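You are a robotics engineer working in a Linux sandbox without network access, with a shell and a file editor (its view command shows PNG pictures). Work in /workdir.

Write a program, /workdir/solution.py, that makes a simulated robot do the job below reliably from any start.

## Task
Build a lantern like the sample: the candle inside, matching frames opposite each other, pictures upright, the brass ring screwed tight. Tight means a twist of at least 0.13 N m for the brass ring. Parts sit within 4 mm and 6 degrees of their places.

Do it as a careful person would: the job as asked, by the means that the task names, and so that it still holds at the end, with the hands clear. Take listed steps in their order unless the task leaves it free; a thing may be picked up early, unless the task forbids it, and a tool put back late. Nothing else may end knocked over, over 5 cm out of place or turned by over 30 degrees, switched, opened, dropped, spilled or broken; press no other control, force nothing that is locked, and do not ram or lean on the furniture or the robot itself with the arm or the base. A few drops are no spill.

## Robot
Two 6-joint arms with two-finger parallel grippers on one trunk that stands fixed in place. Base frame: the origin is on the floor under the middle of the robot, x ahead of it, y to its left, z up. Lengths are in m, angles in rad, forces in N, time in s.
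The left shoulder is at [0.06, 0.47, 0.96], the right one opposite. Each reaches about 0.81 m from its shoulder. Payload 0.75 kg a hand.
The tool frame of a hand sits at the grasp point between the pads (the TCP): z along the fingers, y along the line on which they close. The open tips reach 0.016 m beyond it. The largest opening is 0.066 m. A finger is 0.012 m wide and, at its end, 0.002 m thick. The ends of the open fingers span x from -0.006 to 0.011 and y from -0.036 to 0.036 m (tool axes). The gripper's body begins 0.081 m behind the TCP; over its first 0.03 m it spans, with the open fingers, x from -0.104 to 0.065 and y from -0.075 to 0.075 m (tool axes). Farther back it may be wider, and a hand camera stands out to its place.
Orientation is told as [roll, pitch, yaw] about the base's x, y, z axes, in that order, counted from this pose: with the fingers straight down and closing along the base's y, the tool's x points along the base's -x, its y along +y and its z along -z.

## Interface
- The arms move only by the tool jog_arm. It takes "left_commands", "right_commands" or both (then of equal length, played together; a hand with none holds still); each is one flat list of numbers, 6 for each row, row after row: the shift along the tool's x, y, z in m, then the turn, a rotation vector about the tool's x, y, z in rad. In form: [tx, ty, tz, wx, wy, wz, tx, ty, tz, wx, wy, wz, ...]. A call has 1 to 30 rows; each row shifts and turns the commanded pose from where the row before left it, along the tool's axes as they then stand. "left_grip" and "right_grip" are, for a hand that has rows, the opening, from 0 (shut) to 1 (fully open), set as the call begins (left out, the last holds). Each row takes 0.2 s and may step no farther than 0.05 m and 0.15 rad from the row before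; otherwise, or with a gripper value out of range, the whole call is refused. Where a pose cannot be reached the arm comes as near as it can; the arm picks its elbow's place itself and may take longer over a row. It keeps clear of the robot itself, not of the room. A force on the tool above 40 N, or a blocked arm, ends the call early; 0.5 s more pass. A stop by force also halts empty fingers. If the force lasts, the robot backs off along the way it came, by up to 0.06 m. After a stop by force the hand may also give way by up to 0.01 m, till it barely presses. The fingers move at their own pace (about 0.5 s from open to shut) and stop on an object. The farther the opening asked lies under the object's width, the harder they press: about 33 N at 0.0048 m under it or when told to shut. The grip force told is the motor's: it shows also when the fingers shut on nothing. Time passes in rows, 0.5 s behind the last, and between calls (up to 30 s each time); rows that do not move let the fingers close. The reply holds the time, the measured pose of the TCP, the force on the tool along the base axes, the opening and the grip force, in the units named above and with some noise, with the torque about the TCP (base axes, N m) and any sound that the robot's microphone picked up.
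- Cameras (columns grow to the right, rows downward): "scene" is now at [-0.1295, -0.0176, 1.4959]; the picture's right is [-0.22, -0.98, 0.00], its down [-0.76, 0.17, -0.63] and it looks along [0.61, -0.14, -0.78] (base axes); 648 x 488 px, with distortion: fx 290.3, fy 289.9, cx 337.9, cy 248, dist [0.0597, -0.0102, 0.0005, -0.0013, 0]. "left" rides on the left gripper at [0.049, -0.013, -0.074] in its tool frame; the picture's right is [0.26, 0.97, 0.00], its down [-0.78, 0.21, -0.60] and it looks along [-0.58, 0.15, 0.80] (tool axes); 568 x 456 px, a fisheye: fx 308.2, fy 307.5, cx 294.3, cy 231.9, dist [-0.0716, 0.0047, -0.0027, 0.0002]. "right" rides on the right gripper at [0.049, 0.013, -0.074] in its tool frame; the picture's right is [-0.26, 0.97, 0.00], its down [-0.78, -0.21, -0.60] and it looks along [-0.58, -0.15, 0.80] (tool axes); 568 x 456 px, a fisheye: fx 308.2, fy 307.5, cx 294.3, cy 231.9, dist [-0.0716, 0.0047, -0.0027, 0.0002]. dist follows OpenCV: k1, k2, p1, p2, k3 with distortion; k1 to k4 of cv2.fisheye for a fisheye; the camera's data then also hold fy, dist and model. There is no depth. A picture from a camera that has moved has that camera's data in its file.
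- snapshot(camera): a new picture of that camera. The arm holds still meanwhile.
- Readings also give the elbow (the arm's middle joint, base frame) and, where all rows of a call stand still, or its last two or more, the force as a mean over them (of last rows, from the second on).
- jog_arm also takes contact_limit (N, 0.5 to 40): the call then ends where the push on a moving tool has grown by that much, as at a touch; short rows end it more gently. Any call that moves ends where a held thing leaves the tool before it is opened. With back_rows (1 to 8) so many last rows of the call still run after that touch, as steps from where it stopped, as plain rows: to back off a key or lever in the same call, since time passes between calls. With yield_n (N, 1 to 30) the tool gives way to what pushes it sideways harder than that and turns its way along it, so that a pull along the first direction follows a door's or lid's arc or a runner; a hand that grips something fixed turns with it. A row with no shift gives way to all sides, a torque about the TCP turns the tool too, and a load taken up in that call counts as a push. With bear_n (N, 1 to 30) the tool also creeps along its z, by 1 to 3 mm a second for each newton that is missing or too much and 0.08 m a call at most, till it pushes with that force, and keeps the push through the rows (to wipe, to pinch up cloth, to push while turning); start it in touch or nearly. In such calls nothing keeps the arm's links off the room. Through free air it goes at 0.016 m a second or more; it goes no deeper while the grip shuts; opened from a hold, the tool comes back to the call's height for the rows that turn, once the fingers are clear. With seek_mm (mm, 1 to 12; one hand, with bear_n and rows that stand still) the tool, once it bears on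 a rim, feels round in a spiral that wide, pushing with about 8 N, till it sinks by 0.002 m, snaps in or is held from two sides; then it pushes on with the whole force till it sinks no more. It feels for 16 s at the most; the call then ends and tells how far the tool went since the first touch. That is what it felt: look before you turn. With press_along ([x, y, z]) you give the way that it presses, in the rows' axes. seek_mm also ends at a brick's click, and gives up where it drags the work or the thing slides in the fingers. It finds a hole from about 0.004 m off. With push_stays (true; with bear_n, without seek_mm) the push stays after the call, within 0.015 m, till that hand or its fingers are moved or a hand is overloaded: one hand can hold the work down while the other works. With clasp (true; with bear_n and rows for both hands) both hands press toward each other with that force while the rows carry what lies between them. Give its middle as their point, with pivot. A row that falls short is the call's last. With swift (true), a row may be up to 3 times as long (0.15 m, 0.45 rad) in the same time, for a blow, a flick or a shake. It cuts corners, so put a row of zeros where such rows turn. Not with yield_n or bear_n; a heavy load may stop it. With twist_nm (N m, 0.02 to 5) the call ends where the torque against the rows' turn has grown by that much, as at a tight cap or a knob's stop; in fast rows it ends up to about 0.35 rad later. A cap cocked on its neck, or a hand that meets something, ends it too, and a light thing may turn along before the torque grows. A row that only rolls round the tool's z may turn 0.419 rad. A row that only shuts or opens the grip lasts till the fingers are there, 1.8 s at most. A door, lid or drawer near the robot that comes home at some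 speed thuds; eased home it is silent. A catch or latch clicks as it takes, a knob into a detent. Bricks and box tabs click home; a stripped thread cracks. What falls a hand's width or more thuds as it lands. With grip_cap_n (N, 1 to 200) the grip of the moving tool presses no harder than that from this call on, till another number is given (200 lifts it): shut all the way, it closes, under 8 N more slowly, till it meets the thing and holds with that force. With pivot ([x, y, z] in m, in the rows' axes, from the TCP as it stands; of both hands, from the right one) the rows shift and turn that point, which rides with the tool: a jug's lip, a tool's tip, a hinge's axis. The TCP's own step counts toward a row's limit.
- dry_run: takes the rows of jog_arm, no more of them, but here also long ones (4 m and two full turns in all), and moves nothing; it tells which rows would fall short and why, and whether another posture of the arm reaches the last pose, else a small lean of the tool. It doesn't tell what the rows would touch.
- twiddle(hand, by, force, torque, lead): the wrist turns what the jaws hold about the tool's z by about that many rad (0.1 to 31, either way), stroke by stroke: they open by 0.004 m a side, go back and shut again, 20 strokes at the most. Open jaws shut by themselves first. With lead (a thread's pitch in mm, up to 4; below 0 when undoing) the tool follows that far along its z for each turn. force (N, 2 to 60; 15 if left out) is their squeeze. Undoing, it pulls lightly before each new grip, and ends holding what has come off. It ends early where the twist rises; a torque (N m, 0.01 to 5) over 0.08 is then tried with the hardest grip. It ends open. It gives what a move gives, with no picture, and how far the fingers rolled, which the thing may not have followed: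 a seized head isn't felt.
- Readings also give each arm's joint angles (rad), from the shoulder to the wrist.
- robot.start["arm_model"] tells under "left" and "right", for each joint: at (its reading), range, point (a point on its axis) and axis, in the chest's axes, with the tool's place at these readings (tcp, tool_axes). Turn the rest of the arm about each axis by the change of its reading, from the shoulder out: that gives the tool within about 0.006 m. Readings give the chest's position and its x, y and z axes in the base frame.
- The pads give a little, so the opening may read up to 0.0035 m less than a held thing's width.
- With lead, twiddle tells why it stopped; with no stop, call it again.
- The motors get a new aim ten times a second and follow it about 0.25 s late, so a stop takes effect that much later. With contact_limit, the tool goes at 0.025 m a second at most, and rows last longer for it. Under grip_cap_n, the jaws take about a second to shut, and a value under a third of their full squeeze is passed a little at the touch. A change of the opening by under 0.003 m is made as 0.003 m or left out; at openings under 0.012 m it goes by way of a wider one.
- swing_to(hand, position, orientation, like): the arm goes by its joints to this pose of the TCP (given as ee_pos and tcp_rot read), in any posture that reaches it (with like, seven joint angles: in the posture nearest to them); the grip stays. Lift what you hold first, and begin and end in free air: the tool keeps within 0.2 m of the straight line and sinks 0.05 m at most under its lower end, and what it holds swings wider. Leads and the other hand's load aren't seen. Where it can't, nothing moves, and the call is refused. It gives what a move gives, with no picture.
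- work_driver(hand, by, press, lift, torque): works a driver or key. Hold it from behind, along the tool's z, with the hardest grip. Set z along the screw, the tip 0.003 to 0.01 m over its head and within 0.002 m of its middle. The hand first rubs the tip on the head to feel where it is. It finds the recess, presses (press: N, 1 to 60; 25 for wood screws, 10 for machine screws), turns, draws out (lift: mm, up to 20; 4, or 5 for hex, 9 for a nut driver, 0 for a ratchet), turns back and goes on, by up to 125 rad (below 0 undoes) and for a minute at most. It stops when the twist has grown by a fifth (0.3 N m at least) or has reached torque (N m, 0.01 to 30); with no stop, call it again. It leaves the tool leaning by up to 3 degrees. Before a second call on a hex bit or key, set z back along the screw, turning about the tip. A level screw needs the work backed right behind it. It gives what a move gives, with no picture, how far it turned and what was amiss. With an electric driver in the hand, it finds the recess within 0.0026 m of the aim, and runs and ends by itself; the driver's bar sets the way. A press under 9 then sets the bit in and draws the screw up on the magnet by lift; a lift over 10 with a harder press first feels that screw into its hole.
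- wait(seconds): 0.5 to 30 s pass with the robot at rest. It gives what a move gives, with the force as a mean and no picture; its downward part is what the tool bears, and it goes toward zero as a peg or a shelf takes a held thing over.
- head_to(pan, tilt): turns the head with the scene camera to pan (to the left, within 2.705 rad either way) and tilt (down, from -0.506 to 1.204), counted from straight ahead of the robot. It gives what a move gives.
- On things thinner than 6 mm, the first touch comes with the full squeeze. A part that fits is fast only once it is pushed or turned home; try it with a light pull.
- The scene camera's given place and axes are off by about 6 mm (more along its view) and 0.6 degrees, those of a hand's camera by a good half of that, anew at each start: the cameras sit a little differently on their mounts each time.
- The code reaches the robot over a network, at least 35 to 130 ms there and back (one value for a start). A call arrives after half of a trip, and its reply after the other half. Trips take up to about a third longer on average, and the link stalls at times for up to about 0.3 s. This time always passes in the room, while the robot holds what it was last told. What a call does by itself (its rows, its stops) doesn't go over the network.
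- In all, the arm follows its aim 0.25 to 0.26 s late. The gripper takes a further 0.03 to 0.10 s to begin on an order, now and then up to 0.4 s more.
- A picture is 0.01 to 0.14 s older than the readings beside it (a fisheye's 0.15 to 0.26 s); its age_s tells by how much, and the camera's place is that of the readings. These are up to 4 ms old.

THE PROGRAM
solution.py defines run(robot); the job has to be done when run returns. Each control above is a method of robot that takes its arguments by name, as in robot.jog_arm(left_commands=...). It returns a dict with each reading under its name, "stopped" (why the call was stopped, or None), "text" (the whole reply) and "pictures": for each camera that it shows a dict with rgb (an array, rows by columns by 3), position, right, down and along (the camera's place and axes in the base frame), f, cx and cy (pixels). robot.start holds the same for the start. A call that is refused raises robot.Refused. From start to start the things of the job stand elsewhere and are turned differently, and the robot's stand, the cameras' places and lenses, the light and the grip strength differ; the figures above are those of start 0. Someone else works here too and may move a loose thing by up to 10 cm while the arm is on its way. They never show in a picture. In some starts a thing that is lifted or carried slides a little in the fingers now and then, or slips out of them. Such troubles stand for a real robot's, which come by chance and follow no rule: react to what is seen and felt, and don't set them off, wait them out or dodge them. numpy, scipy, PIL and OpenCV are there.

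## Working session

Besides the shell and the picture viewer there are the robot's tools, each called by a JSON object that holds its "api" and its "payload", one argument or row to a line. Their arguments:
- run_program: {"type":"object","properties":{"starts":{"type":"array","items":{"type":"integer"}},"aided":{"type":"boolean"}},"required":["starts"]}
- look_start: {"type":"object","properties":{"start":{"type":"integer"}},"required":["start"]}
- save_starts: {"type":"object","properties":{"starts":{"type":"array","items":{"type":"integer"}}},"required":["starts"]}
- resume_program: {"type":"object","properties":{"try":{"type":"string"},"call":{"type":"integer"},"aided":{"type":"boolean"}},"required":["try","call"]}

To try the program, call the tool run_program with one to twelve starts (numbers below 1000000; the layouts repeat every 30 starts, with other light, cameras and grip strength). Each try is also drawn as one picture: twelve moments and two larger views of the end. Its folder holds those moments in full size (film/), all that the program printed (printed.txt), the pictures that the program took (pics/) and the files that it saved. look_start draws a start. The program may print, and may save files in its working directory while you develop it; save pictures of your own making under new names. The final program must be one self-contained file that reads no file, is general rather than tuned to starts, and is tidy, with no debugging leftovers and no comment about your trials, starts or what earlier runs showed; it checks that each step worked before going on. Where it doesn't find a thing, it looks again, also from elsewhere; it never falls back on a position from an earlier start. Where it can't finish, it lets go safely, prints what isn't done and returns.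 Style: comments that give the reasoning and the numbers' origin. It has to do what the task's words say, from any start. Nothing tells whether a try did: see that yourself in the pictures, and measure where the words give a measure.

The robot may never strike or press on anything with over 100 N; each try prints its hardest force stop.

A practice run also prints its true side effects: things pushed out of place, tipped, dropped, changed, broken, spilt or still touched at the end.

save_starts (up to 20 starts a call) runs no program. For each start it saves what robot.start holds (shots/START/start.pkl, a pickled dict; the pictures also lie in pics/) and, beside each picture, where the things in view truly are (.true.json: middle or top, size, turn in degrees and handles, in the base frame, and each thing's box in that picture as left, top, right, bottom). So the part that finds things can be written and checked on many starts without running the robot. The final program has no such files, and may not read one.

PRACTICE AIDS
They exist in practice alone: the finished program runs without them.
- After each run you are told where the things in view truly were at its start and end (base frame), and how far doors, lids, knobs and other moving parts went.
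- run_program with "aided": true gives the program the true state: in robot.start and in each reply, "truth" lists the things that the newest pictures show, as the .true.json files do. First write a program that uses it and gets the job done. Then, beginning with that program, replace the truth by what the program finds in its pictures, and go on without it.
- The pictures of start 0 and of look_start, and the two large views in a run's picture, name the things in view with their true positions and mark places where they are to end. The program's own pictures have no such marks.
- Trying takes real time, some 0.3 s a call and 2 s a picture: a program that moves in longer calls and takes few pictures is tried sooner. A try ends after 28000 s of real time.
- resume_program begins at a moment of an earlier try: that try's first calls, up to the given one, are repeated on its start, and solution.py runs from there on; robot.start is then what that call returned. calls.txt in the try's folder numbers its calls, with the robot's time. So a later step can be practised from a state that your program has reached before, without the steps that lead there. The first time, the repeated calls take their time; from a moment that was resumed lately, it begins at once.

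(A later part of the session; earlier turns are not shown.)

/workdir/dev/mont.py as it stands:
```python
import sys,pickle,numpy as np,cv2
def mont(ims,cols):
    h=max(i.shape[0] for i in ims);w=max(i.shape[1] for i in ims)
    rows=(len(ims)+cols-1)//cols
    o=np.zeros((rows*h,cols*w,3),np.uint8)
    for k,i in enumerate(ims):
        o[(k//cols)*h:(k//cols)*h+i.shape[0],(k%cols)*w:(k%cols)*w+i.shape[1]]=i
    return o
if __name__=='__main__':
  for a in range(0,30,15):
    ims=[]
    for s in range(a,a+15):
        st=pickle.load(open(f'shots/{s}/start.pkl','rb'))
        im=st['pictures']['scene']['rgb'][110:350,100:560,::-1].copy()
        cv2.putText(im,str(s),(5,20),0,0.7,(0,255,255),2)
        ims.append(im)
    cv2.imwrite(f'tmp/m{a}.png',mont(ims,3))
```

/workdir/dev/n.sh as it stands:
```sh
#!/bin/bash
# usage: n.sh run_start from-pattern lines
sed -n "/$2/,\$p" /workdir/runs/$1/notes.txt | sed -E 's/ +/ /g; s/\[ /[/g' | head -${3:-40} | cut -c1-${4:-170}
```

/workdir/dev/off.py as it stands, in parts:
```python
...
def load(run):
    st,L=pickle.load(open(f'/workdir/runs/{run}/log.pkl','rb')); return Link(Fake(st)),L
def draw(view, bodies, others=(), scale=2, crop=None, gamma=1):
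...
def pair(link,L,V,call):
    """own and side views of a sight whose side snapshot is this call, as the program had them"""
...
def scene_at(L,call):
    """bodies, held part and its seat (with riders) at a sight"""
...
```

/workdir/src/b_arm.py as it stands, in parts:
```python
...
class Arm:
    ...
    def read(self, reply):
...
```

{"api": "run_program", "payload": {
  "starts": [41,42,43,44,45,46,47,50],
  "aided": true
}}

```text
start 41: the program ran to its end; ended at 983 s after 704 calls; force stops 0; side effects: none; picture: runs/019_start41/film.png
truly, at the start (base frame, m): lantern base middle [0.381, -0.034, 0.763], turned 155.0 degrees; square post middle [0.327, 0.114, 0.815], turned -81.0 degrees; tree frame middle [0.313, 0.206, 0.814], turned -81.0 degrees; square post middle [0.378, 0.122, 0.815], turned -81.0 degrees; tree frame middle [0.364, 0.214, 0.814], turned -81.0 degrees; square post middle [0.43, 0.13, 0.815], turned -81.0 degrees; star frame middle [0.415, 0.222, 0.814], turned -81.0 degrees; square post middle [0.481, 0.138, 0.815], turned -81.0 degrees; star frame middle [0.467, 0.23, 0.814], turned -81.0 degrees; cream candle middle [0.392, -0.19, 0.786], turned 102.0 degrees; lantern roof middle [0.377, -0.329, 0.789], turned -89.0 degrees; brass ring middle [0.334, -0.205, 0.78], turned -89.0 degrees; slotted board middle [0.395, 0.183, 0.759], turned -81.0 degrees; lantern parts tray middle [0.376, -0.289, 0.755], turned -89.0 degrees; masking tape scrap middle [0.543, 0.221, 0.752], turned -155.0 degrees
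truly, at the end (base frame, m): lantern base middle [0.311, -0.015, 0.763], turned 178.0 degrees; tree frame middle [0.31, -0.065, 0.821], turned -2.0 degrees; square post middle [0.259, -0.062, 0.822], turned -93.0 degrees; tree frame middle [0.313, 0.035, 0.821], turned -2.0 degrees; square post middle [0.364, 0.034, 0.822], turned -92.0 degrees; star frame middle [0.361, -0.016, 0.821], turned -92.0 degrees; square post middle [0.264, 0.038, 0.822], turned -93.0 degrees; star frame middle [0.261, -0.012, 0.821], turned -92.0 degrees; cream candle middle [0.312, -0.014, 0.794], turned 116.0 degrees; lantern roof middle [0.313, -0.015, 0.905], turned -3.0 degrees; brass ring middle [0.313, -0.015, 0.954], turned 67.0 degrees; sample lantern middle [0.39, -0.522, 0.877], turned -92.0 degrees; lantern parts tray middle [0.374, -0.289, 0.755], turned -89.0 degrees; slotted board middle [0.395, 0.183, 0.759], turned -81.0 degrees; masking tape scrap middle [0.526, -0.318, 0.751], turned 131.0 degrees; masking tape scrap middle [0.543, 0.221, 0.752], turned -155.0 degrees
truly, parts that move: upper left frame tab turns from 0 (shut) to 100 (open) degrees: -0 at the start, -0 to -0 on the way, -0 at the end; bottom right frame tab turns from 0 (shut) to 100 (open) degrees: -0 at the start, -0 to -0 on the way, -0 at the end; bottom left frame tab turns from 0 (shut) to 100 (open) degrees: 92 at the start, 92 to 92 on the way, 92 at the end; lower right frame tab turns from 0 (shut) to 100 (open) degrees: -0 at the start, -0 to -0 on the way, -0 at the end; lower left frame tab turns from 0 (shut) to 100 (open) degrees: 92 at the start, 92 to 92 on the way, 92 at the end

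start 42: the program ran to its end; ended at 225 s after 149 calls; force stops 0; side effects: none; picture: runs/019_start42/film.png
truly, at the start (base frame, m): lantern base middle [0.43, -0.089, 0.763], turned -8.0 degrees; square post middle [0.382, 0.084, 0.815], turned -89.0 degrees; tree frame middle [0.38, 0.177, 0.814], turned -89.0 degrees; square post middle [0.434, 0.085, 0.815], turned -89.0 degrees; tree frame middle [0.432, 0.178, 0.814], turned -89.0 degrees; square post middle [0.486, 0.087, 0.815], turned -89.0 degrees; star frame middle [0.484, 0.18, 0.814], turned -89.0 degrees; square post middle [0.538, 0.088, 0.815], turned -89.0 degrees; star frame middle [0.536, 0.181, 0.814], turned -89.0 degrees; cream candle middle [0.485, -0.274, 0.786], turned -93.0 degrees; lantern roof middle [0.439, -0.397, 0.789], turned -93.0 degrees; brass ring middle [0.433, -0.285, 0.764], turned 133.0 degrees; slotted board middle [0.459, 0.144, 0.759], turned -89.0 degrees; lantern parts tray middle [0.441, -0.357, 0.755], turned -93.0 degrees; masking tape scrap middle [0.593, 0.171, 0.752], turned -155.0 degrees
truly, at the end (base frame, m): lantern base middle [0.389, -0.037, 0.763], turned -1.0 degrees; square post middle [0.382, 0.084, 0.815], turned -89.0 degrees; tree frame middle [0.38, 0.177, 0.814], turned -89.0 degrees; square post middle [0.434, 0.085, 0.815], turned -89.0 degrees; tree frame middle [0.432, 0.178, 0.814], turned -89.0 degrees; square post middle [0.486, 0.087, 0.815], turned -89.0 degrees; star frame middle [0.484, 0.18, 0.814], turned -89.0 degrees; square post middle [0.538, 0.088, 0.815], turned -89.0 degrees; star frame middle [0.536, 0.181, 0.814], turned -89.0 degrees; cream candle middle [0.39, -0.037, 0.794],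 turned -64.0 degrees; lantern roof middle [0.439, -0.397, 0.789], turned -93.0 degrees; brass ring middle [0.433, -0.285, 0.764], turned 133.0 degrees; lantern parts tray middle [0.441, -0.357, 0.755], turned -93.0 degrees; sample lantern middle [0.427, -0.613, 0.877], turned -110.0 degrees; slotted board middle [0.459, 0.144, 0.759], turned -89.0 degrees; masking tape scrap middle [0.576, -0.368, 0.751], turned 131.0 degrees
truly, parts that move: bottom right frame tab turns from 0 (shut) to 100 (open) degrees: -0 at the start, -0 to -0 on the way, -0 at the end; bottom left frame tab turns from 0 (shut) to 100 (open) degrees: 92 at the start, 92 to 92 on the way, 92 at the end
Trying again: no hand can get at the ring.
Trying again: no hand can get at the ring.
Trying again: no hand can get at the ring.
Trying again: no hand can get at the ring.
Trying again: no hand can get at the ring.
TROUBLE no hand can get at the ring

start 43: the program ran to its end; ended at 1158 s after 794 calls; force stops 0; side effects: none; picture: runs/019_start43/film.png
truly, at the start (base frame, m): lantern base middle [0.32, -0.055, 0.763], turned 81.0 degrees; square post middle [0.257, 0.107, 0.815], turned -90.0 degrees; tree frame middle [0.258, 0.2, 0.814], turned -90.0 degrees; square post middle [0.309, 0.107, 0.815], turned -90.0 degrees; tree frame middle [0.31, 0.2, 0.814], turned -90.0 degrees; square post middle [0.361, 0.106, 0.815], turned -90.0 degrees; star frame middle [0.362, 0.199, 0.814], turned -90.0 degrees; square post middle [0.413, 0.106, 0.815], turned -90.0 degrees; star frame middle [0.414, 0.199, 0.814], turned -90.0 degrees; cream candle middle [0.355, -0.221, 0.786], turned -116.0 degrees; lantern roof middle [0.346, -0.341, 0.789], turned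 -93.0 degrees; brass ring middle [0.283, -0.201, 0.764], turned 135.0 degrees; slotted board middle [0.335, 0.165, 0.759], turned -90.0 degrees; lantern parts tray middle [0.348, -0.301, 0.755], turned -93.0 degrees; masking tape scrap middle [0.493, 0.221, 0.752], turned -155.0 degrees; masking tape scrap middle [0.476, -0.318, 0.751], turned 131.0 degrees
truly, at the end (base frame, m): lantern base middle [0.275, -0.01, 0.763], turned 90.0 degrees; square post middle [0.325, -0.06, 0.822], turned -91.0 degrees; tree frame middle [0.275, -0.06, 0.821], turned 0.0 degrees; square post middle [0.225, -0.059, 0.822], turned -91.0 degrees; tree frame middle [0.276, 0.04, 0.821], turned 0.0 degrees; square post middle [0.325, 0.04, 0.822], turned -91.0 degrees; star frame middle [0.325, -0.01, 0.821], turned -90.0 degrees; square post middle [0.225, 0.041, 0.822], turned -90.0 degrees; star frame middle [0.225, -0.009, 0.821], turned -90.0 degrees; cream candle middle [0.275, -0.01, 0.794], turned -103.0 degrees; lantern roof middle [0.276, -0.01, 0.905], turned 0.0 degrees; brass ring middle [0.276, -0.01, 0.954], turned -107.0 degrees; lantern parts tray middle [0.347, -0.3, 0.755], turned -94.0 degrees; sample lantern middle [0.352, -0.548, 0.877], turned -73.0 degrees; slotted board middle [0.335, 0.165, 0.759], turned -90.0 degrees; masking tape scrap middle [0.476, -0.318, 0.751], turned 131.0 degrees
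truly, parts that move: lower left frame tab turns from 0 (shut) to 100 (open) degrees: 92 at the start, 92 to 92 on the way, 92 at the end; bottom right frame tab turns from 0 (shut) to 100 (open) degrees: -0 at the start, -0 to -0 on the way, -0 at the end; bottom left frame tab turns from 0 (shut) to 100 (open) degrees: 92 at the start, 92 to 92 on the way, 92 at the end
Trying again: the base is not where it was.
Trying again: the jaws have missed the ring.
Trying again: the jaws have missed the ring.
Trying again: the jaws have missed the ring.

start 44: the program ran to its end; ended at 1179 s after 764 calls; force stops 0; side effects: lantern post1 on the floor; lantern pane3 is still touched; picture: runs/019_start44/film.png
truly, at the start (base frame, m): lantern base middle [0.479, 0.037, 0.763], turned 33.0 degrees; square post middle [0.385, 0.194, 0.815], turned -86.0 degrees; tree frame middle [0.379, 0.286, 0.814], turned -86.0 degrees; square post middle [0.437, 0.197, 0.815], turned -86.0 degrees; tree frame middle [0.431, 0.29, 0.814], turned -86.0 degrees; square post middle [0.489, 0.201, 0.815], turned -86.0 degrees; star frame middle [0.483, 0.293, 0.814], turned -86.0 degrees; square post middle [0.541, 0.204, 0.815], turned -86.0 degrees; star frame middle [0.535, 0.297, 0.814], turned -86.0 degrees; cream candle middle [0.439, -0.131, 0.786], turned -164.0 degrees; lantern roof middle [0.431, -0.249, 0.789], turned -90.0 degrees; brass ring middle [0.391, -0.124, 0.78], turned -90.0 degrees; slotted board middle [0.459, 0.257, 0.759], turned -86.0 degrees; lantern parts tray middle [0.431, -0.209, 0.755], turned -90.0 degrees; masking tape scrap middle [0.593, 0.271, 0.752], turned -155.0 degrees; masking tape strip middle [0.682, 0.413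, 0.762], its own corners [[0.618, 0.441, 0.75], [0.745, 0.431, 0.751], [0.745, 0.431, 0.774], [0.618, 0.441, 0.773]], 17% lying open
truly, at the end (base frame, m): lantern base middle [0.405, 0.078, 0.763], turned -1.0 degrees; square post middle [0.457, 0.028, 0.822], turned 179.0 degrees; tree frame middle [0.39, 0.026, 0.814], turned -93.0 degrees; square post middle [0.118, 0.27, 0.008], turned 174.0 degrees; tree frame middle [0.406, 0.128, 0.821], turned 0.0 degrees; square post middle [0.456, 0.127, 0.822], turned -91.0 degrees; star frame middle [0.455, 0.078, 0.821], turned -91.0 degrees; square post middle [0.356, 0.129, 0.822], turned 179.0 degrees; star frame middle [0.355, 0.079, 0.847], turned -91.0 degrees; cream candle middle [0.405, 0.078, 0.794], turned -149.0 degrees; lantern roof middle [0.434, -0.246, 0.789], turned -95.0 degrees; brass ring middle [0.434, -0.246, 0.838], turned -16.0 degrees; slotted board middle [0.459, 0.257, 0.759], turned -86.0 degrees; lantern parts tray middle [0.429, -0.21, 0.755], turned -90.0 degrees; masking tape scrap middle [0.593, 0.271, 0.752], turned -155.0 degrees; masking tape scrap middle [0.576, -0.268, 0.751], turned 131.0 degrees
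truly, parts that move: bottom right frame tab turns from 0 (shut) to 100 (open) degrees: -0 at the start, -0 to -0 on the way, -0 at the end; lower right frame tab turns from 0 (shut) to 100 (open) degrees: -0 at the start, -0 to -0 on the way, -0 at the end; bottom left frame tab turns from 0 (shut) to 100 (open) degrees: 92 at the start, 92 to 92 on the way, 92 at the end
Trying again: the base is not where it was.
Trying again: the base is not where it was.
Trying again: the base is not where it was.
Trying again: the base is not where it was.
Trying again: the base is not where it was.
Trying again: the base is not where it was.
TROUBLE the base is not where it was

start 45: the program ran to its end; ended at 426 s after 299 calls; force stops 0; side effects: none; picture: runs/019_start45/film.png
truly, at the start (base frame, m): lantern base middle [0.332, 0.008, 0.763], turned 77.0 degrees; square post middle [0.256, 0.171, 0.815], turned -94.0 degrees; tree frame middle [0.262, 0.263, 0.814], turned -94.0 degrees; square post middle [0.308, 0.167, 0.815], turned -94.0 degrees; tree frame middle [0.314, 0.26, 0.814], turned -94.0 degrees; square post middle [0.36, 0.164, 0.815], turned -94.0 degrees; star frame middle [0.366, 0.256, 0.814], turned -94.0 degrees; square post middle [0.411, 0.16, 0.815], turned -94.0 degrees; star frame middle [0.418, 0.253, 0.814], turned -94.0 degrees; cream candle middle [0.371, -0.173, 0.786], turned -50.0 degrees; lantern roof middle [0.357, -0.286, 0.789], turned -88.0 degrees; brass ring middle [0.312, -0.163, 0.78], turned -88.0 degrees; masking tape scrap middle [0.493, 0.271, 0.752], turned -155.0 degrees; slotted board middle [0.337, 0.223, 0.759], turned -94.0 degrees; masking tape strip middle [0.582, 0.413, 0.762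], its own corners [[0.518, 0.441, 0.75], [0.645, 0.432, 0.751], [0.645, 0.432, 0.774], [0.518, 0.441, 0.773]], 17% lying open; masking tape roll middle [0.59, 0.455, 0.762], turned -70.0 degrees
truly, at the end (base frame, m): lantern base middle [0.268, 0.052, 0.763], turned 89.0 degrees; square post middle [0.256, 0.171, 0.815], turned -94.0 degrees; tree frame middle [0.262, 0.263, 0.814], turned -94.0 degrees; square post middle [0.308, 0.167, 0.815], turned -94.0 degrees; tree frame middle [0.314, 0.26, 0.814], turned -94.0 degrees; square post middle [0.36, 0.164, 0.815], turned -94.0 degrees; star frame middle [0.366, 0.256, 0.814], turned -94.0 degrees; square post middle [0.411, 0.16, 0.815], turned -94.0 degrees; star frame middle [0.418, 0.253, 0.814], turned -94.0 degrees; cream candle middle [0.268, 0.052, 0.794], turned -21.0 degrees; lantern roof middle [0.361, -0.285, 0.789], turned -89.0 degrees; brass ring middle [0.361, -0.285, 0.841], turned 93.0 degrees; lantern parts tray middle [0.356, -0.244, 0.755], turned -88.0 degrees; masking tape scrap middle [0.476, -0.268, 0.751], turned 131.0 degrees; sample lantern middle [0.366, -0.508, 0.877], turned -107.0 degrees; stirring stick middle [0.6, -0.405, 0.751], turned -8.0 degrees
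truly, parts that move: bottom left frame tab turns from 0 (shut) to 100 (open) degrees: 92 at the start, 92 to 92 on the way, 92 at the end; bottom right frame tab turns from 0 (shut) to 100 (open) degrees: -0 at the start, -0 to -0 on the way, -0 at the end; lower right frame tab turns from 0 (shut) to 100 (open) degrees: -0 at the start, -0 to -0 on the way, -0 at the end
Trying again: the jaws have missed the ring.
Trying again: the jaws have missed the ring.
Trying again: the jaws have missed the ring.
Trying again: the jaws have missed the ring.
Trying again: the jaws have missed the ring.
TROUBLE the jaws have missed the ring

start 46: the program ran to its end; ended at 1044 s after 729 calls; force stops 0; side effects: none; picture: runs/019_start46/film.png
truly, at the start (base frame, m): lantern base middle [0.37, -0.063, 0.763], turned -18.0 degrees; square post middle [0.274, 0.102, 0.815], turned -95.0 degrees; tree frame middle [0.283, 0.194, 0.814], turned -95.0 degrees; square post middle [0.326, 0.097, 0.815], turned -95.0 degrees; tree frame middle [0.334, 0.19, 0.814], turned -95.0 degrees; square post middle [0.378, 0.093, 0.815], turned -95.0 degrees; star frame middle [0.386, 0.185, 0.814], turned -95.0 degrees; square post middle [0.43, 0.088, 0.815], turned -95.0 degrees; star frame middle [0.438, 0.181, 0.814], turned -95.0 degrees; cream candle middle [0.388, -0.221, 0.786], turned -93.0 degrees; lantern roof middle [0.341, -0.343, 0.789], turned -93.0 degrees; brass ring middle [0.315, -0.204, 0.764], turned -83.0 degrees; slotted board middle [0.357, 0.153, 0.759], turned -95.0 degrees; lantern parts tray middle [0.344, -0.303, 0.755], turned -93.0 degrees; masking tape scrap middle [0.476, -0.318, 0.751], turned 131.0 degrees; masking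 tape scrap middle [0.493, 0.221, 0.752], turned -155.0 degrees
truly, at the end (base frame, m): lantern base middle [0.28, -0.028, 0.763], turned 0.0 degrees; tree frame middle [0.279, -0.078, 0.821], turned 0.0 degrees; square post middle [0.229, -0.077, 0.822], turned -91.0 degrees; tree frame middle [0.28, 0.023, 0.821], turned -1.0 degrees; square post middle [0.33, 0.022, 0.822], turned 180.0 degrees; star frame middle [0.33, -0.027, 0.821], turned -90.0 degrees; square post middle [0.23, 0.023, 0.822], turned 179.0 degrees; star frame middle [0.23, -0.028, 0.821], turned -90.0 degrees; cream candle middle [0.28, -0.027, 0.794], turned -64.0 degrees; lantern roof middle [0.281, -0.028, 0.905], turned -1.0 degrees; brass ring middle [0.281, -0.028, 0.954], turned 72.0 degrees; lantern parts tray middle [0.343, -0.301, 0.755], turned -93.0 degrees; sample lantern middle [0.36, -0.567, 0.877], turned -104.0 degrees; masking tape scrap middle [0.476, -0.318, 0.751], turned 131.0 degrees; slotted board middle [0.357, 0.153, 0.759], turned -95.0 degrees; masking tape scrap middle [0.493, 0.221, 0.752], turned -155.0 degrees
truly, parts that move: bottom right frame tab turns from 0 (shut) to 100 (open) degrees: -0 at the start, -0 to -0 on the way, -0 at the end; lower right frame tab turns from 0 (shut) to 100 (open) degrees: -0 at the start, -0 to -0 on the way, -0 at the end; bottom left frame tab turns from 0 (shut) to 100 (open) degrees: 92 at the start, 92 to 92 on the way, 92 at the end; lower left frame tab turns from 0 (shut) to 100 (open) degrees: 92 at the start, 92 to 92 on the way, 92 at the end
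Trying again: the jaws have missed the ring.

start 47: the program ran to its end; ended at 1051 s after 755 calls; force stops 0; side effects: none; picture: runs/019_start47/film.png
truly, at the start (base frame, m): lantern base middle [0.343, -0.103, 0.763], turned 107.0 degrees; square post middle [0.272, 0.085, 0.815], turned -81.0 degrees; tree frame middle [0.257, 0.177, 0.814], turned -81.0 degrees; square post middle [0.323, 0.093, 0.815], turned -81.0 degrees; tree frame middle [0.309, 0.185, 0.814], turned -81.0 degrees; square post middle [0.375, 0.101, 0.815], turned -81.0 degrees; star frame middle [0.36, 0.193, 0.814], turned -81.0 degrees; square post middle [0.426, 0.109, 0.815], turned -81.0 degrees; star frame middle [0.412, 0.201, 0.814], turned -81.0 degrees; cream candle middle [0.383, -0.277, 0.786], turned -87.0 degrees; lantern roof middle [0.349, -0.404, 0.789], turned -87.0 degrees; brass ring middle [0.321, -0.26, 0.766], turned -163.0 degrees; slotted board middle [0.34, 0.154, 0.759], turned -81.0 degrees; masking tape scrap middle [0.493, 0.171, 0.752], turned -155.0 degrees; lantern parts tray middle [0.347, -0.364, 0.755], turned -87.0 degrees; masking tape scrap middle [0.476, -0.368, 0.751], turned 131.0 degrees
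truly, at the end (base frame, m): lantern base middle [0.265, -0.036, 0.763], turned 90.0 degrees; square post middle [0.315, -0.086, 0.822], turned -90.0 degrees; tree frame middle [0.265, -0.087, 0.821], turned 0.0 degrees; square post middle [0.215, -0.086, 0.822], turned -90.0 degrees; tree frame middle [0.265, 0.014, 0.821], turned 0.0 degrees; square post middle [0.315, 0.013, 0.822], turned -90.0 degrees; star frame middle [0.315, -0.036, 0.821], turned -90.0 degrees; square post middle [0.215, 0.013, 0.822], turned -91.0 degrees; star frame middle [0.215, -0.037, 0.821], turned -90.0 degrees; cream candle middle [0.265, -0.036, 0.794], turned -57.0 degrees; lantern roof middle [0.266, -0.036, 0.905], turned 0.0 degrees; brass ring middle [0.266, -0.036, 0.954], turned 65.0 degrees; lantern parts tray middle [0.346, -0.37, 0.755], turned -90.0 degrees; slotted board middle [0.34, 0.154, 0.759], turned -81.0 degrees; masking tape scrap middle [0.476, -0.368, 0.751], turned 131.0 degrees; sample lantern middle [0.393, -0.629, 0.877], turned -88.0 degrees
truly, parts that move: lower left frame tab turns from 0 (shut) to 100 (open) degrees: 92 at the start, 92 to 92 on the way, 92 at the end; bottom right frame tab turns from 0 (shut) to 100 (open) degrees: -0 at the start, -0 to -0 on the way, -0 at the end; lower right frame tab turns from 0 (shut) to 100 (open) degrees: -0 at the start, -0 to -0 on the way, -0 at the end; bottom left frame tab turns from 0 (shut) to 100 (open) degrees: 92 at the start, 92 to 92 on the way, 92 at the end
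Trying again: the ring is not where it was.

start 50: the program ran to its end; ended at 1771 s after 1305 calls; force stops 0; side effects: lantern pane0 is still touched; picture: runs/019_start50/film.png
truly, at the start (base frame, m): lantern base middle [0.475, -0.059, 0.763], turned -102.0 degrees; square post middle [0.412, 0.099, 0.815], turned -87.0 degrees; tree frame middle [0.407, 0.192, 0.814], turned -87.0 degrees; square post middle [0.464, 0.101, 0.815], turned -87.0 degrees; tree frame middle [0.459, 0.194, 0.814], turned -87.0 degrees; square post middle [0.516, 0.104, 0.815], turned -87.0 degrees; star frame middle [0.511, 0.197, 0.814], turned -87.0 degrees; square post middle [0.568, 0.107, 0.815], turned -87.0 degrees; star frame middle [0.563, 0.199, 0.814], turned -87.0 degrees; cream candle middle [0.525, -0.237, 0.786], turned 119.0 degrees; lantern roof middle [0.489, -0.346, 0.789], turned -94.0 degrees; brass ring middle [0.44, -0.21, 0.764], turned -99.0 degrees; lantern parts tray middle [0.492, -0.306, 0.755], turned -94.0 degrees; masking tape scrap middle [0.626, -0.318, 0.751], turned 131.0 degrees; slotted board middle [0.487, 0.161, 0.759], turned -87.0 degrees
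truly, at the end (base frame, m): lantern base middle [0.422, -0.024, 0.763], turned -90.0 degrees; square post middle [0.472, -0.074, 0.822], turned -180.0 degrees; tree frame middle [0.422, -0.076, 0.853], turned -1.0 degrees; square post middle [0.372, -0.074, 0.822], turned 179.0 degrees; tree frame middle [0.422, 0.027, 0.821], turned 0.0 degrees; square post middle [0.472, 0.027, 0.822], turned -180.0 degrees; star frame middle [0.472, -0.024, 0.821], turned -90.0 degrees; square post middle [0.372, 0.026, 0.822], turned -179.0 degrees; star frame middle [0.562, 0.2, 0.814], turned -87.0 degrees; cream candle middle [0.422, -0.023, 0.794], turned 137.0 degrees; lantern roof middle [0.495, -0.35, 0.789], turned -96.0 degrees; brass ring middle [0.495, -0.35, 0.838], turned -5.0 degrees; slotted board middle [0.486, 0.161, 0.759], turned -87.0 degrees; lantern parts tray middle [0.489, -0.306, 0.755], turned -94.0 degrees; masking tape scrap middle [0.626, -0.318, 0.751], turned 131.0 degrees; sample lantern middle [0.528, -0.552, 0.877], turned -94.0 degrees
truly, parts that move: lower right frame tab turns from 0 (shut) to 100 (open) degrees: -0 at the start, -0 to -0 on the way, -0 at the end; bottom left frame tab turns from 0 (shut) to 100 (open) degrees: 92 at the start, 92 to 92 on the way, 92 at the end; lower left frame tab turns from 0 (shut) to 100 (open) degrees: 92 at the start, 92 to 92 on the way, 92 at the end
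Trying again: the candle is not where it was.
Trying again: the green frame does not go in.
Trying again: the white frame does not go in.
Trying again: the white frame does not go in.
Trying again: the white frame does not go in.
Trying again: the white frame does not go in.
Trying again: the white frame does not go in.
TROUBLE the white frame does not go in
```

```bash
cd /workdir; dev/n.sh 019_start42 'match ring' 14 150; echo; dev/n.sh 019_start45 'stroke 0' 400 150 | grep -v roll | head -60
```

```text
[141] match ring 0.71 [17.65 -29.32 9.1 -1774.72 696.67 -556.49]
[147] match ring 0.83 [-1.24 -2.16 -0.36 -71.03 70.75 -3100.37]
[147] ring [432.71 -286.89 761.34] 104.39388124902898
[147] TROUBLE no hand can get at the ring
[149] TROUBLE no hand can get at the ring
[149] TROUBLE no hand can get at the ring
[149] TROUBLE no hand can get at the ring
[149] TROUBLE no hand can get at the ring
[149] GIVE UP no hand can get at the ring

[169] stroke 0 height 4.6 [357.67 -283.81] 2.2
[199] match roof 0.76 [-2.41 0.37 -0.58 3.87 -1.48 -13.03]
[199] match ring 0.55 [0.09 0.2 -0.93 -4.68 -1.59 62.83]
[202] take miss [0.38 0.74 1.93 -2.11 2.44 -3.18]
[203] width 0.0051 21.0
[203] stroke 1 height 3.2 [355.24 -283.54] 1.5
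[227] match roof 0.76 [4.19 0.36 0.39 -1.01 -3.25 -0.8 ]
[227] match ring 0.55 [0.09 0.01 -0.17 -2.57 1.18 10.2 ]
[230] take miss [0.32 0.28 1.43 -4.32 3.67 0.44]
[231] width 0.0129 17.6
[233] TROUBLE the jaws have missed the ring
[241] match roof 0.77 [0.24 -0.1 -0.18 -2.04 0.51 -0.82]
[241] match ring 0.58 [0.14 0.09 -0.34 1.63 -4.78 17.06]
[244] take miss [0.24 1.04 2.66 -3.57 0.73 -0.11]
[245] width 0.0051 20.9
[245] stroke 0 height 2.2 [359.67 -283.17] 1.4
[269] match roof 0.76 [0.64 0.56 -0.22 -1.4 0.11 0.82]
[269] match ring 0.55 [0.09 0.01 0.28 -4.48 -2.93 9.9 ]
[272] take miss [0.93 0.07 1.98 -2.62 5.47 1.11]
[273] width 0.0133 20.9
[275] TROUBLE the jaws have missed the ring
[281] match roof 0.78 [0.11 -0.06 0.07 0.86 0.21 -2.61]
[281] match ring 0.6 [0.06 0.04 0.09 -0.3 1.17 -9.29]
[284] take miss [0.04 0.45 1.74 -0.77 0.36 -0.21]
[285] width 0.0129 19.3
[287] TROUBLE the jaws have missed the ring
[293] match roof 0.78 [0.02 -0.13 -0.01 0.27 1.01 0.26]
[293] match ring 0.58 [0.05 -0.04 -0.07 -1.94 -7.43 -12.65]
[296] take miss [0.3 0.33 2. -4.42 2.58 -2.26]
[297] width 0.0121 20.7
[299] TROUBLE the jaws have missed the ring
[299] GIVE UP the jaws have missed the ring
```

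```bash
cd /workdir && cat dev/off.py; dev/n.sh 019_start44 '===== post' 120 135
```

```text
# offline helpers: loads the production code
import glob, pickle, sys, time, json
sys.path.insert(0,'/workdir/dev')
for f in sorted(glob.glob('/workdir/src/[a-z]_*.py')): exec(compile(open(f).read(), f, 'exec'))
from mont import mont
np.set_printoptions(precision=2, suppress=True, linewidth=170)
class Fake:
    def __init__(s, st): s.start=st
def load(run):
    st,L=pickle.load(open(f'/workdir/runs/{run}/log.pkl','rb')); return Link(Fake(st)),L
def draw(view, bodies, others=(), scale=2, crop=None, gamma=1):
    im=(255*((view.rgb-6).clip(0,255)/255)**gamma).astype(np.uint8)[...,::-1].copy()
    e=cv2.morphologyEx(view.free,cv2.MORPH_GRADIENT,np.ones((2,2)))>0; im[e]=(255,0,255)
    im=cv2.resize(im,None,fx=scale,fy=scale,interpolation=cv2.INTER_CUBIC); U=[]
    for b in bodies:
        P,u,n,c,_=view.outline(b.shape,b.T,[o for o in (*bodies,*others) if o is not b]); U.append(u)
        for p in u: cv2.circle(im,tuple(int(v) for v in ((p+.5)*scale-.5)*16),int(max(10,5*scale)),(255,255,0),-1,cv2.LINE_AA,4)
    if crop:
        U=np.vstack(U); c=((U.min(0)+U.max(0))/2*scale).astype(int); h=crop//2
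        im=cv2.copyMakeBorder(im,crop,crop,crop,crop,0); c=c.clip(0,int(568*scale))+crop; im=im[c[1]-h:c[1]+h,c[0]-h:c[0]+h]
    return im
def truth_of(s):
    th={}
    for c in ['scene','left','right']:
        for t in json.load(open(f'/workdir/shots/{s%30}/pics/000_{c}.true.json'))['things']: th[(t['name'],tuple(t.get('centre',())))]=t
    return list(th.values())
def one(s,name): return [t for t in truth_of(s) if t['name']==name][0]
def mkview(arm,p,dbt=None,width=.066):
    q=arm.ik(camera_pose(p)@inv(arm.told_mount)); T=arm.fk(q+arm.offsets)
    v=View(p,T@arm.mount,SURVEYED_CAMERA if dbt is None else dbt); v.blank(finger_shape(width),T); v.q=q; v.tool=T
    return v
def calib008(s,verbose=False):
    link,L=load(f'008_start{s}'); t=one(s,'lantern base'); sv=Survey(link.arms)
    b=Body('base',BASE,standing([*t['centre'][:2],TABLE],t['yaw']*DEG),FIXED); V={}
    for h in ('right','left'):
        pics=[r['pictures'][h] for n,k,r,_ in L if n=='snapshot' and k['camera']==h]; arm=link.arms[h=='right']
        for p in pics[1:8]:
            v=mkview(arm,p,RAW_CAMERA); T0=v.T; cov=find([v],b,.04,np.array([-5,0,5])*DEG)
            if not sv.places: sv.new_place(b.T)
            t0=time.time(); sv.add(arm,v.q,inv(b.T)@v.T,cov[6:,6:]); b.T=sv.base()
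            if verbose: print(h,f'{time.time()-t0:.2f}s',(b.T[:2,3]-t['centre'][:2])*1e3,np.sqrt(np.diag(cov))[6:]*1e3)
        V[h]=[mkview(arm,p) for p in pics]
    return link,L,sv,V
def views_of(run):
    """every picture of a run as a View, with the calibration of the run's end"""
    link,L=load(run); V=[]
    for i,(n,k,r,st) in enumerate(L):
        if n=='snapshot' and k['camera']!='scene':
            h=k['camera']; arm=link.arms[h=='right']; e=L[-1][3][h]; arm.offsets,arm.mount=e['off'],e['mount']
            T=arm.fk(st[h]['q']+arm.offsets); v=View(r['pictures'][h],T@arm.mount,SURVEYED_CAMERA); v.blank(finger_shape(st[h]['width']),T); v.tool=T; v.hand=h; v.call=i+1; v.q=st[h]['q']; v.T0=v.T.copy(); v.st=st; V.append(v)
    return link,L,V
def TT(t,z): return standing([*t['centre'][:2],z],t['yaw']*DEG)
def shapes(): return {'base':BASE,'post':POST,'white frame':FRAMES['white'],'green frame':FRAMES['green'],'candle':CANDLE,'roof':ROOF,'ring':RING,'board':BOARD,'sample':SAMPLE}
def state(L,call):
    """the bodies as believed at a snapshot call (1-based)"""
    return [Body(n,shapes()[n],T.copy()) for n,T,h in L[call-1][3]['things']]
def next_state(L,call):
    for i in range(call,len(L)):
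        if L[i][0]=='snapshot' and 'things' in L[i][3]: return state(L,i+1)
def tru(L,call,name): return [t for t in L[call-1][2].get('truth',[]) if name in t['name']]
def crop_at(view,p,half=60,scale=4,im=None):
    u=view.project(carry(inv(view.T),p)[None])[0]
    if im is None: im=cv2.resize((view.rgb-6).clip(0,255).astype(np.uint8)[...,::-1],None,fx=scale,fy=scale,interpolation=cv2.INTER_CUBIC)
    h=half*scale; im=cv2.copyMakeBorder(im,2*h,2*h,2*h,2*h,0); c=(u*scale).astype(int)+2*h
    return im[c[1]-h:c[1]+h,c[0]-h:c[0]+h]
def pair(link,L,V,call):
    """own and side views of a sight whose side snapshot is this call, as the program had them"""
    out=[]
    for c,dbt in ((call-2,FIXED),(call,OTHER_CAMERA)):
        n,k,r,st=L[c-1]; h=k['camera']; e=st[h]; o=st['left' if h=='right' else 'right']
        v=View(r['pictures'][h],e['tool']@e['mount'],dbt); f=Body('fingers',finger_shape(e['width']+2*MM),e['tool'])
        oa=link.arms[h!='right']; oa.load=None; v.near=oa.bodies(o['tool'],o['width']+2*MM)
        if any(h in t[2] for t in st['things']): v.near.append(f)
        else: v.blank(f.shape,f.T)
        v.st=e; out.append(v)
    return out
def scene_at(L,call):
    """bodies, held part and its seat (with riders) at a sight"""
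    B=state(L,call); th=L[call-1][3]['things']; k=[i for i,t in enumerate(th) if t[2]]
    part=B[k[0]] if k else None; get=lambda n:[b for b in B if b.name==n][0]
    if part and part.name=='ring': return B,part,get('roof')
    base=get('base'); base.riders=[b for b in B if b not in (base,part) and b.name not in ('ring','roof') and norm((inv(base.T)@b.T)[:2,3])<.08]
    if part and part.name=='roof': ring=get('ring'); ring.T=standing(carry(part.T,CAP_TOP*Z),heading(ring.T[:,0])); part.riders=[ring]
    return B,part,base
[375] ===== post left tilt 10 0
[380] match board 0.74 [8.79 -5.78 -0.15 3.15 1.59 -24.47]
[380] match post 0.78 [-0.02 -0.18 -0.02 -1.84 -0.05 -0.01]
[383] take miss [-0.16 -0.26 1.11 0.18 1.24 -4.56]
[384] width 0.0147 32.9
[385] lifted [0.91 -0.46 0.47] [-0.9 1. -5.3]
[391] sight 0.86 [-0.28 -0.64 -1.17 -7.16 7.68 1.8 ] 0.81 [0.4 0.43 -0.08 -3.34 7.93 -1.53] [-0.94 0.63 1.34]
[397] sight 0.85 [-0.2 -0.06 -0.86 -0.18 -1.98 -1.16] 0.8 [-0.13 0.2 -0.21 -2.32 7.95 0.34] [-0.69 0.24 1.03]
[400] hover [-0.71 0.06 3.21 0.15 0.28 -2.44]
[401] try 0 [0.62 -0.46 -2.49 4.23 -0.55 1.42]
[402] half [0.57 -0.16 -4.98 4.14 -0.14 2.31]
[403] down [1.04 -0.25 -11.09 4.14 -1.88 0.88]
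[409] sight 0.87 [0.31 -0.55 0.35 7.44 9.08 2.97] 0.8 [0.02 -0.44 0.12 -4.38 7.67 -2.13] [-0.14 0.26 1.05]
[409] final [-0.21 -0.46 0.11 7.16 11.14 5.11]
[409] ===== post left tilt 0 0
[414] match board 0.73 [0.42 0.21 -0.04 -0.19 -0.78 1. ]
[414] match post 0.73 [0.11 -0.07 -0.03 -1.6 0.25 0.09]
[417] take miss [1.22 -2.27 -1.29 -0.6 3.01 1.94]
[418] width 0.015 33.0
[419] lifted [-0.13 -1.96 -0.03] [-0.9 0.3 -3.6]
[425] sight 0.79 [0.43 -0.22 0.39 -1.53 -5.96 2.67] 0.82 [0.44 1.1 0.75 8.52 3.19 -0.3 ] [-0.52 0.7 -0.82]
[431] sight 0.84 [-0.07 -0.42 -0.85 -1.53 1.68 0.1 ] 0.81 [0.04 -0.35 -0.33 8.61 3.75 -0.65] [-0.51 0.79 -0.61]
[434] hover [0.22 1.06 2.64 2.01 0.36 1.2 ]
[435] try 0 [0.06 -0.55 -2.45 3.73 1.63 -2.89]
[436] half [0.48 -0.2 -5.95 6.2 -2.04 -2.9 ]
[437] down [0.44 -0.13 -11.27 4.96 -0.14 -2.82]
[443] sight 0.84 [0.14 -0.53 1.08 2.56 -6.78 0.18] 0.83 [-0.22 -0.15 0.22 6.44 4.5 1.17] [-0.12 1.03 -0.75]
[443] final [-0.04 -0.38 0.71 3.31 -4.62 -1. ]
[443] ===== post left tilt 0 0
[448] match board 0.7 [0.6 -0.22 0.2 -1.58 -3.05 0.12]
[448] match post 0.73 [0.17 0.02 -0.01 0.03 0.5 0.08]
[451] take miss [-0.44 -0.41 -0.87 -1.3 -5. 3.25]
[452] width 0.0147 33.0
[453] lifted [0.06 -0.57 -0.79] [-0.6 0.4 -5.1]
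[459] sight 0.75 [0.1 -0.02 -0.17 0. 1.81 3.03] 0.82 [0.53 -0.85 -0.13 1.87 -2.32 0.3 ] [-1.39 0.27 -0.41]
[465] sight 0.81 [-0.22 -0.07 0.2 0.13 0.33 1.77] 0.82 [0.02 0.18 -0.12 0.77 -2.63 -1.04] [-1.08 -0.03 -0.04]
[468] hover [0.51 -0.49 3.17 -2.75 -1.37 2.27]
[469] try 0 [-0.4 -0.19 -3.09 5.29 -2.58 -4.27]
[470] half [-0.84 0.12 -7.8 4.78 -3.11 -4.4 ]
[471] down [-0.62 -0.25 -11.3 4.3 -3.55 -4.61]
[477] sight 0.85 [-0.25 -0.13 0.37 -1.09 3.73 -7.79] 0.81 [-0.15 -0.35 0.26 0.6 -2.16 0.17] [-0.95 0.59 -0.02]
[477] final [-0.11 0.22 0.14 -0.91 3.27 -7.96]
[477] ===== post left tilt 0 0
[482] match board 0.74 [-0.32 0.63 -0.33 9.22 2.64 1.27]
[482] match post 0.75 [0.14 -0.01 -0. 0.02 0.42 0.02]
[485] take miss [0.38 0.07 0.46 -0.09 0.41 2.44]
[486] width 0.0147 32.4
[487] lifted [-0.1 0.01 0.07] [-1.1 0.9 -4. ]
[493] sight 0.78 [-0.95 -0.33 -0.93 -1.97 8.74 2.85] 0.82 [-0.71 1.09 0.11 -0.04 0.05 -0.56] [0.58 1.15 0.73]
[499] sight 0.81 [-0.11 -0.11 0. 1.13 -0.73 1.33] 0.82 [0.21 -0.3 -0.06 -0.13 -1.14 1.1 ] [0.23 1. 0.12]
[502] hover [0.37 -0.16 3.34 -1.82 2.03 -0.1 ]
[503] try 0 [0.75 -0.55 -0.58 0.5 -0.26 -1.5 ]
[508] sight 0.8 [-0.62 0.03 -0.38 -0.13 3.18 -1.31] 0.81 [0.03 -0.04 0.32 1.34 -2.35 0.92] [0.19 0.75 -0.73]
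[511] hover [-1.16 -0.33 3.14 2.88 0.14 3.9 ]
[512] try 1 [-0.78 -0.58 -2.48 0.1 -2.34 6.3 ]
[513] half [-0.64 -0.7 -7.1 -0.7 -1.56 6.09]
[514] down [-0.42 -0.57 -11.92 0. -2.37 6.11]
[520] sight 0.83 [-0.03 -0.47 -0.02 -5.81 2.36 0.6 ] 0.82 [0.18 -0.01 -0.62 2.73 -1.81 0.36] [-0.54 0.35 -0.04]
[520] final [-0.09 -0.64 0.5 -5.27 0.97 0.24]
[520] ===== green frame left tilt 10 -1
[525] match board 0.72 [0.45 -0.46 -0.03 -6.55 0.9 -0.24]
[525] match green frame 0.76 [0.19 0.05 0.02 0.61 -1.34 0.96]
[528] take miss [0.56 0.92 -1.78 -5.46 -4.65 1.05]
[529] width 0.0109 32.9
[530] lifted [0.33 0.19 -0.41] [-1. 0. -4.5]
[536] sight 0.71 [-0.47 -0.25 0.18 -1. 1.94 -4.87] 0.83 [-0.38 0.13 0.79 4.62 -2.66 0.98] [-0.4 0.39 -0.11]
[544] sight 0.67 [-0.73 0.14 -0.13 0.4 4.27 0.69] 0.81 [0.22 -0. -0.73 3.42 0.56 -0.58] [-1.3 0.11 0.24]
[547] hover [0.02 0.47 3.43 1.09 0.66 0.06]
[548] try 0 [-0.07 1.32 -4.66 2.1 0.9 2.45]
[549] half [-0.4 0.79 -9.78 1.01 0.6 1.18]
[550] down [0.48 2.51 -10.88 5.68 -3.4 1.38]
[556] sight 0.64 [-0.12 -0.14 0.36 1.49 0.77 0.5 ] 0.81 [-0.09 0.22 0.08 4.11 -0.32 -0.76] [-0.46 0.31 0.96]
[556] final [0.05 -0.03 0.23 0.61 0.08 1.26]
[556] ===== white frame left tilt 0 0
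[561] match board 0.8 [0. 0.45 -0.53 3.72 0.57 1.51]
[561] match white frame 0.77 [0.07 0.14 0.04 0.42 -0.43 -0.11]
[564] take miss [-0.12 -0.12 -1.12 -0.4 -2.29 -0.14]
[565] width 0.0109 33.2
[566] lifted [-0.11 0.58 -0.13] [-0.9 0.6 -4.4]
[572] sight 0.67 [-0.8 -1.17 1.06 -7.61 3.23 -9.88] 0.81 [0.5 -1.46 -0.01 0.16 -2.8 1.36] [-0.87 0.84 -0.21]
[580] sight 0.71 [-1.87 1.23 -4.91 13.96 1.46 9.78] 0.79 [-0.08 0.36 -1.12 -4.52 -2.9 -0.87] [-0.09 0.23 0.7 ]
[583] hover [0.67 -0.74 3.9 1.56 -5.11 -3.89]
[584] try 0 [-0.46 -0.21 -4.05 0.85 2.52 3.17]
[585] half [-0.32 0.08 -7.35 0.56 2.8 4.27]
[586] down [-0.01 -2.89 -7.75 -6.59 -1.98 2.21]
[592] sight 0.75 [0.45 0.51 1.13 9.57 5.17 4.74] 0.77 [0.07 0.16 1.12 1.68 -1.52 0.7 ] [-1.01 0.76 -0.05]
[592] final [0.4 0.44 -0.3 3.37 3.8 4.03]
[592] ===== white frame left tilt 10 -1
[597] match board 0.8 [-0.87 0.06 -0.57 -5.59 4.85 4.67]
[597] match white frame 0.74 [0.02 0.07 0.08 0.77 -0.1 -0.74]
[600] take miss [0.44 1.19 0.08 -1.15 -1.85 -6.04]
[601] width 0.0109 32.5
[602] lifted [1.14 0.46 -2.07] [-1.4 0.1 -5.3]
[608] sight 0.69 [-0.65 -0.33 -4.42 -0.23 -2.97 -9.08] 0.76 [-0.38 0.03 0.06 2.09 -1.93 -0.52] [-1.31 -0.38 -0.58]
[616] TROUBLE the base is not where it was
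[617] !! jog_arm ["left joints allow a turn about the tool's z of: [4.014, -1.92]", 'heard: thud, thud, thud, thud']
[622] match base 0.67 [402.77 73.81 750.96]
[625] match base 0.64 [402.71 73.81 750.71]
[632] sight 0.35 [-0.35 0.3 2.43 14.03 -2.28 31.39] 0.64 [-0.39 0.1 -0.06 2.03 -5.74 -2.17] [0.49 -0.15 -0.69]
[640] sight 0.3 [1.5 0.16 0.58 1.67 -45.55 -1.19] 0.53 [0.33 0.53 0.79 2.65 -5.03 4.2 ] [0.09 2.06 -0.2 ]
[643] hover [1.49 -0.58 4.21 -5.54 -5.41 0.35]
[644] try 0 [-2.52 0.72 -4.68 8.68 5.78 0.39]
[645] half [-1.59 -0.67 -7.3 4.68 2.48 0.86]
[646] down [1.12 -0.54 -12.52 1.11 -3.92 0.46]
[652] sight 0.69 [1.96 -2.62 -24.87 0.4 12.45 -7.73] 0.57 [-0.24 0.19 -0.69 1.49 -0.52 -2.48] [1.84 2.71 1.5 ]
[652] final [2.39 -2.79 -24.23 1.55 7.95 -5.23]
[652] ===== green frame left tilt 0 0
[657] match board 0.74 [0.63 0.06 0.57 5.21 -5.23 -12.92]
[657] match green frame 0.74 [0.06 0.02 0.01 0.08 -0.73 -0.12]
[660] take miss [1.45 0.76 -0.06 0.69 2.06 -2.79]
[661] width 0.0109 32.4
[662] lifted [-0.33 -0.5 -0.99] [-0.3 1. -4. ]
[668] TROUBLE the base is not where it was
[674] match base 0.48 [402.96 73.54 752.69]
[677] match base 0.42 [402.65 73.91 752. ]
[680] match base 0.59 [402.19 73.77 752.47]
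[683] match base 0.47 [401.82 74.11 752. ]
[690] TROUBLE the base is not where it was
[696] match base 0.47 [402.99 73.42 752.46]
[699] match base 0.42 [402.72 73.63 752. ]
```

```bash
cd /workdir && cat > tmp/v.py <<'E'
exec(open('/workdir/dev/off.py').read())
run=sys.argv[1]; link,L=load(run); ims=[]
for c in map(int,sys.argv[2:]):
    B,part,seat=scene_at(L,c); own,side=pair(link,L,None,c)
    if part is None: bodies=[seat,*seat.riders]
    else: bodies=[part,seat,*seat.riders]
    for v in (own,side): ims.append(draw(v,bodies,[b for b in B if b not in bodies],1.5)[:, 60:-60])
import numpy as np
rows=[np.hstack(ims[i:i+2]) for i in range(0,len(ims),2)]
cv2.imwrite('/workdir/tmp/a.png',np.vstack(rows))
E
python3 tmp/v.py 019_start44 608 616; python3 - <<'E'
import pickle,numpy as np
np.set_printoptions(precision=3,suppress=True,linewidth=170)
st,L=pickle.load(open('/workdir/runs/019_start44/log.pkl','rb'))
for i in range(608,622):
    n,k,r,s=L[i]; print(i+1,n,len(k.get('left_commands',[]))//6,len(k.get('right_commands',[]))//6,s['left']['tool'][:3,3],s['left']['goal'][:3,3],r.get('left_ft_force'),s['left']['width'])
E
```

```text
609 jog_arm 3 0 [0.4   0.028 0.999] [0.404 0.031 1.001] [5.7, -5.5, 9.8] 0.0109
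610 jog_arm 6 0 [0.407 0.026 0.975] [0.404 0.025 0.971] [4.6, -3.1, 6.8] 0.0109
611 jog_arm 6 0 [0.402 0.025 0.948] [0.404 0.025 0.941] [8.0, -9.2, 5.0] 0.0109
612 jog_arm 6 0 [0.406 0.027 0.911] [0.404 0.025 0.913] [4.7, -2.2, 7.0] 0.0109
613 wait 0 0 [0.407 0.027 0.911] [0.404 0.025 0.913] [4.8, -1.1, 8.7] 0.0109
614 snapshot 0 0 [0.407 0.027 0.911] [0.404 0.025 0.913] None 0.0109
615 wait 0 0 [0.409 0.028 0.911] [0.404 0.025 0.913] [5.4, -2.4, 8.4] 0.0109
616 snapshot 0 0 [0.409 0.028 0.911] [0.404 0.025 0.913] None 0.0109
617 jog_arm 4 0 [0.405 0.026 0.934] [0.409 0.028 0.941] [0.6, 0.2, -3.9] 0.0109
618 jog_arm 22 0 [0.298 0.339 1.078] [0.3  0.34 1.08] [4.7, -3.1, 1.9] 0.0109
619 jog_arm 0 10 [0.298 0.339 1.077] [0.3  0.34 1.08] [4.3, -1.5, 1.4] 0.0109
620 jog_arm 0 15 [0.298 0.339 1.077] [0.3  0.34 1.08] [3.4, -1.8, 0.2] 0.0109
621 wait 0 0 [0.297 0.339 1.077] [0.3  0.34 1.08] [1.9, -1.7, -0.5] 0.0109
622 snapshot 0 0 [0.297 0.339 1.077] [0.3  0.34 1.08] None 0.0109
```

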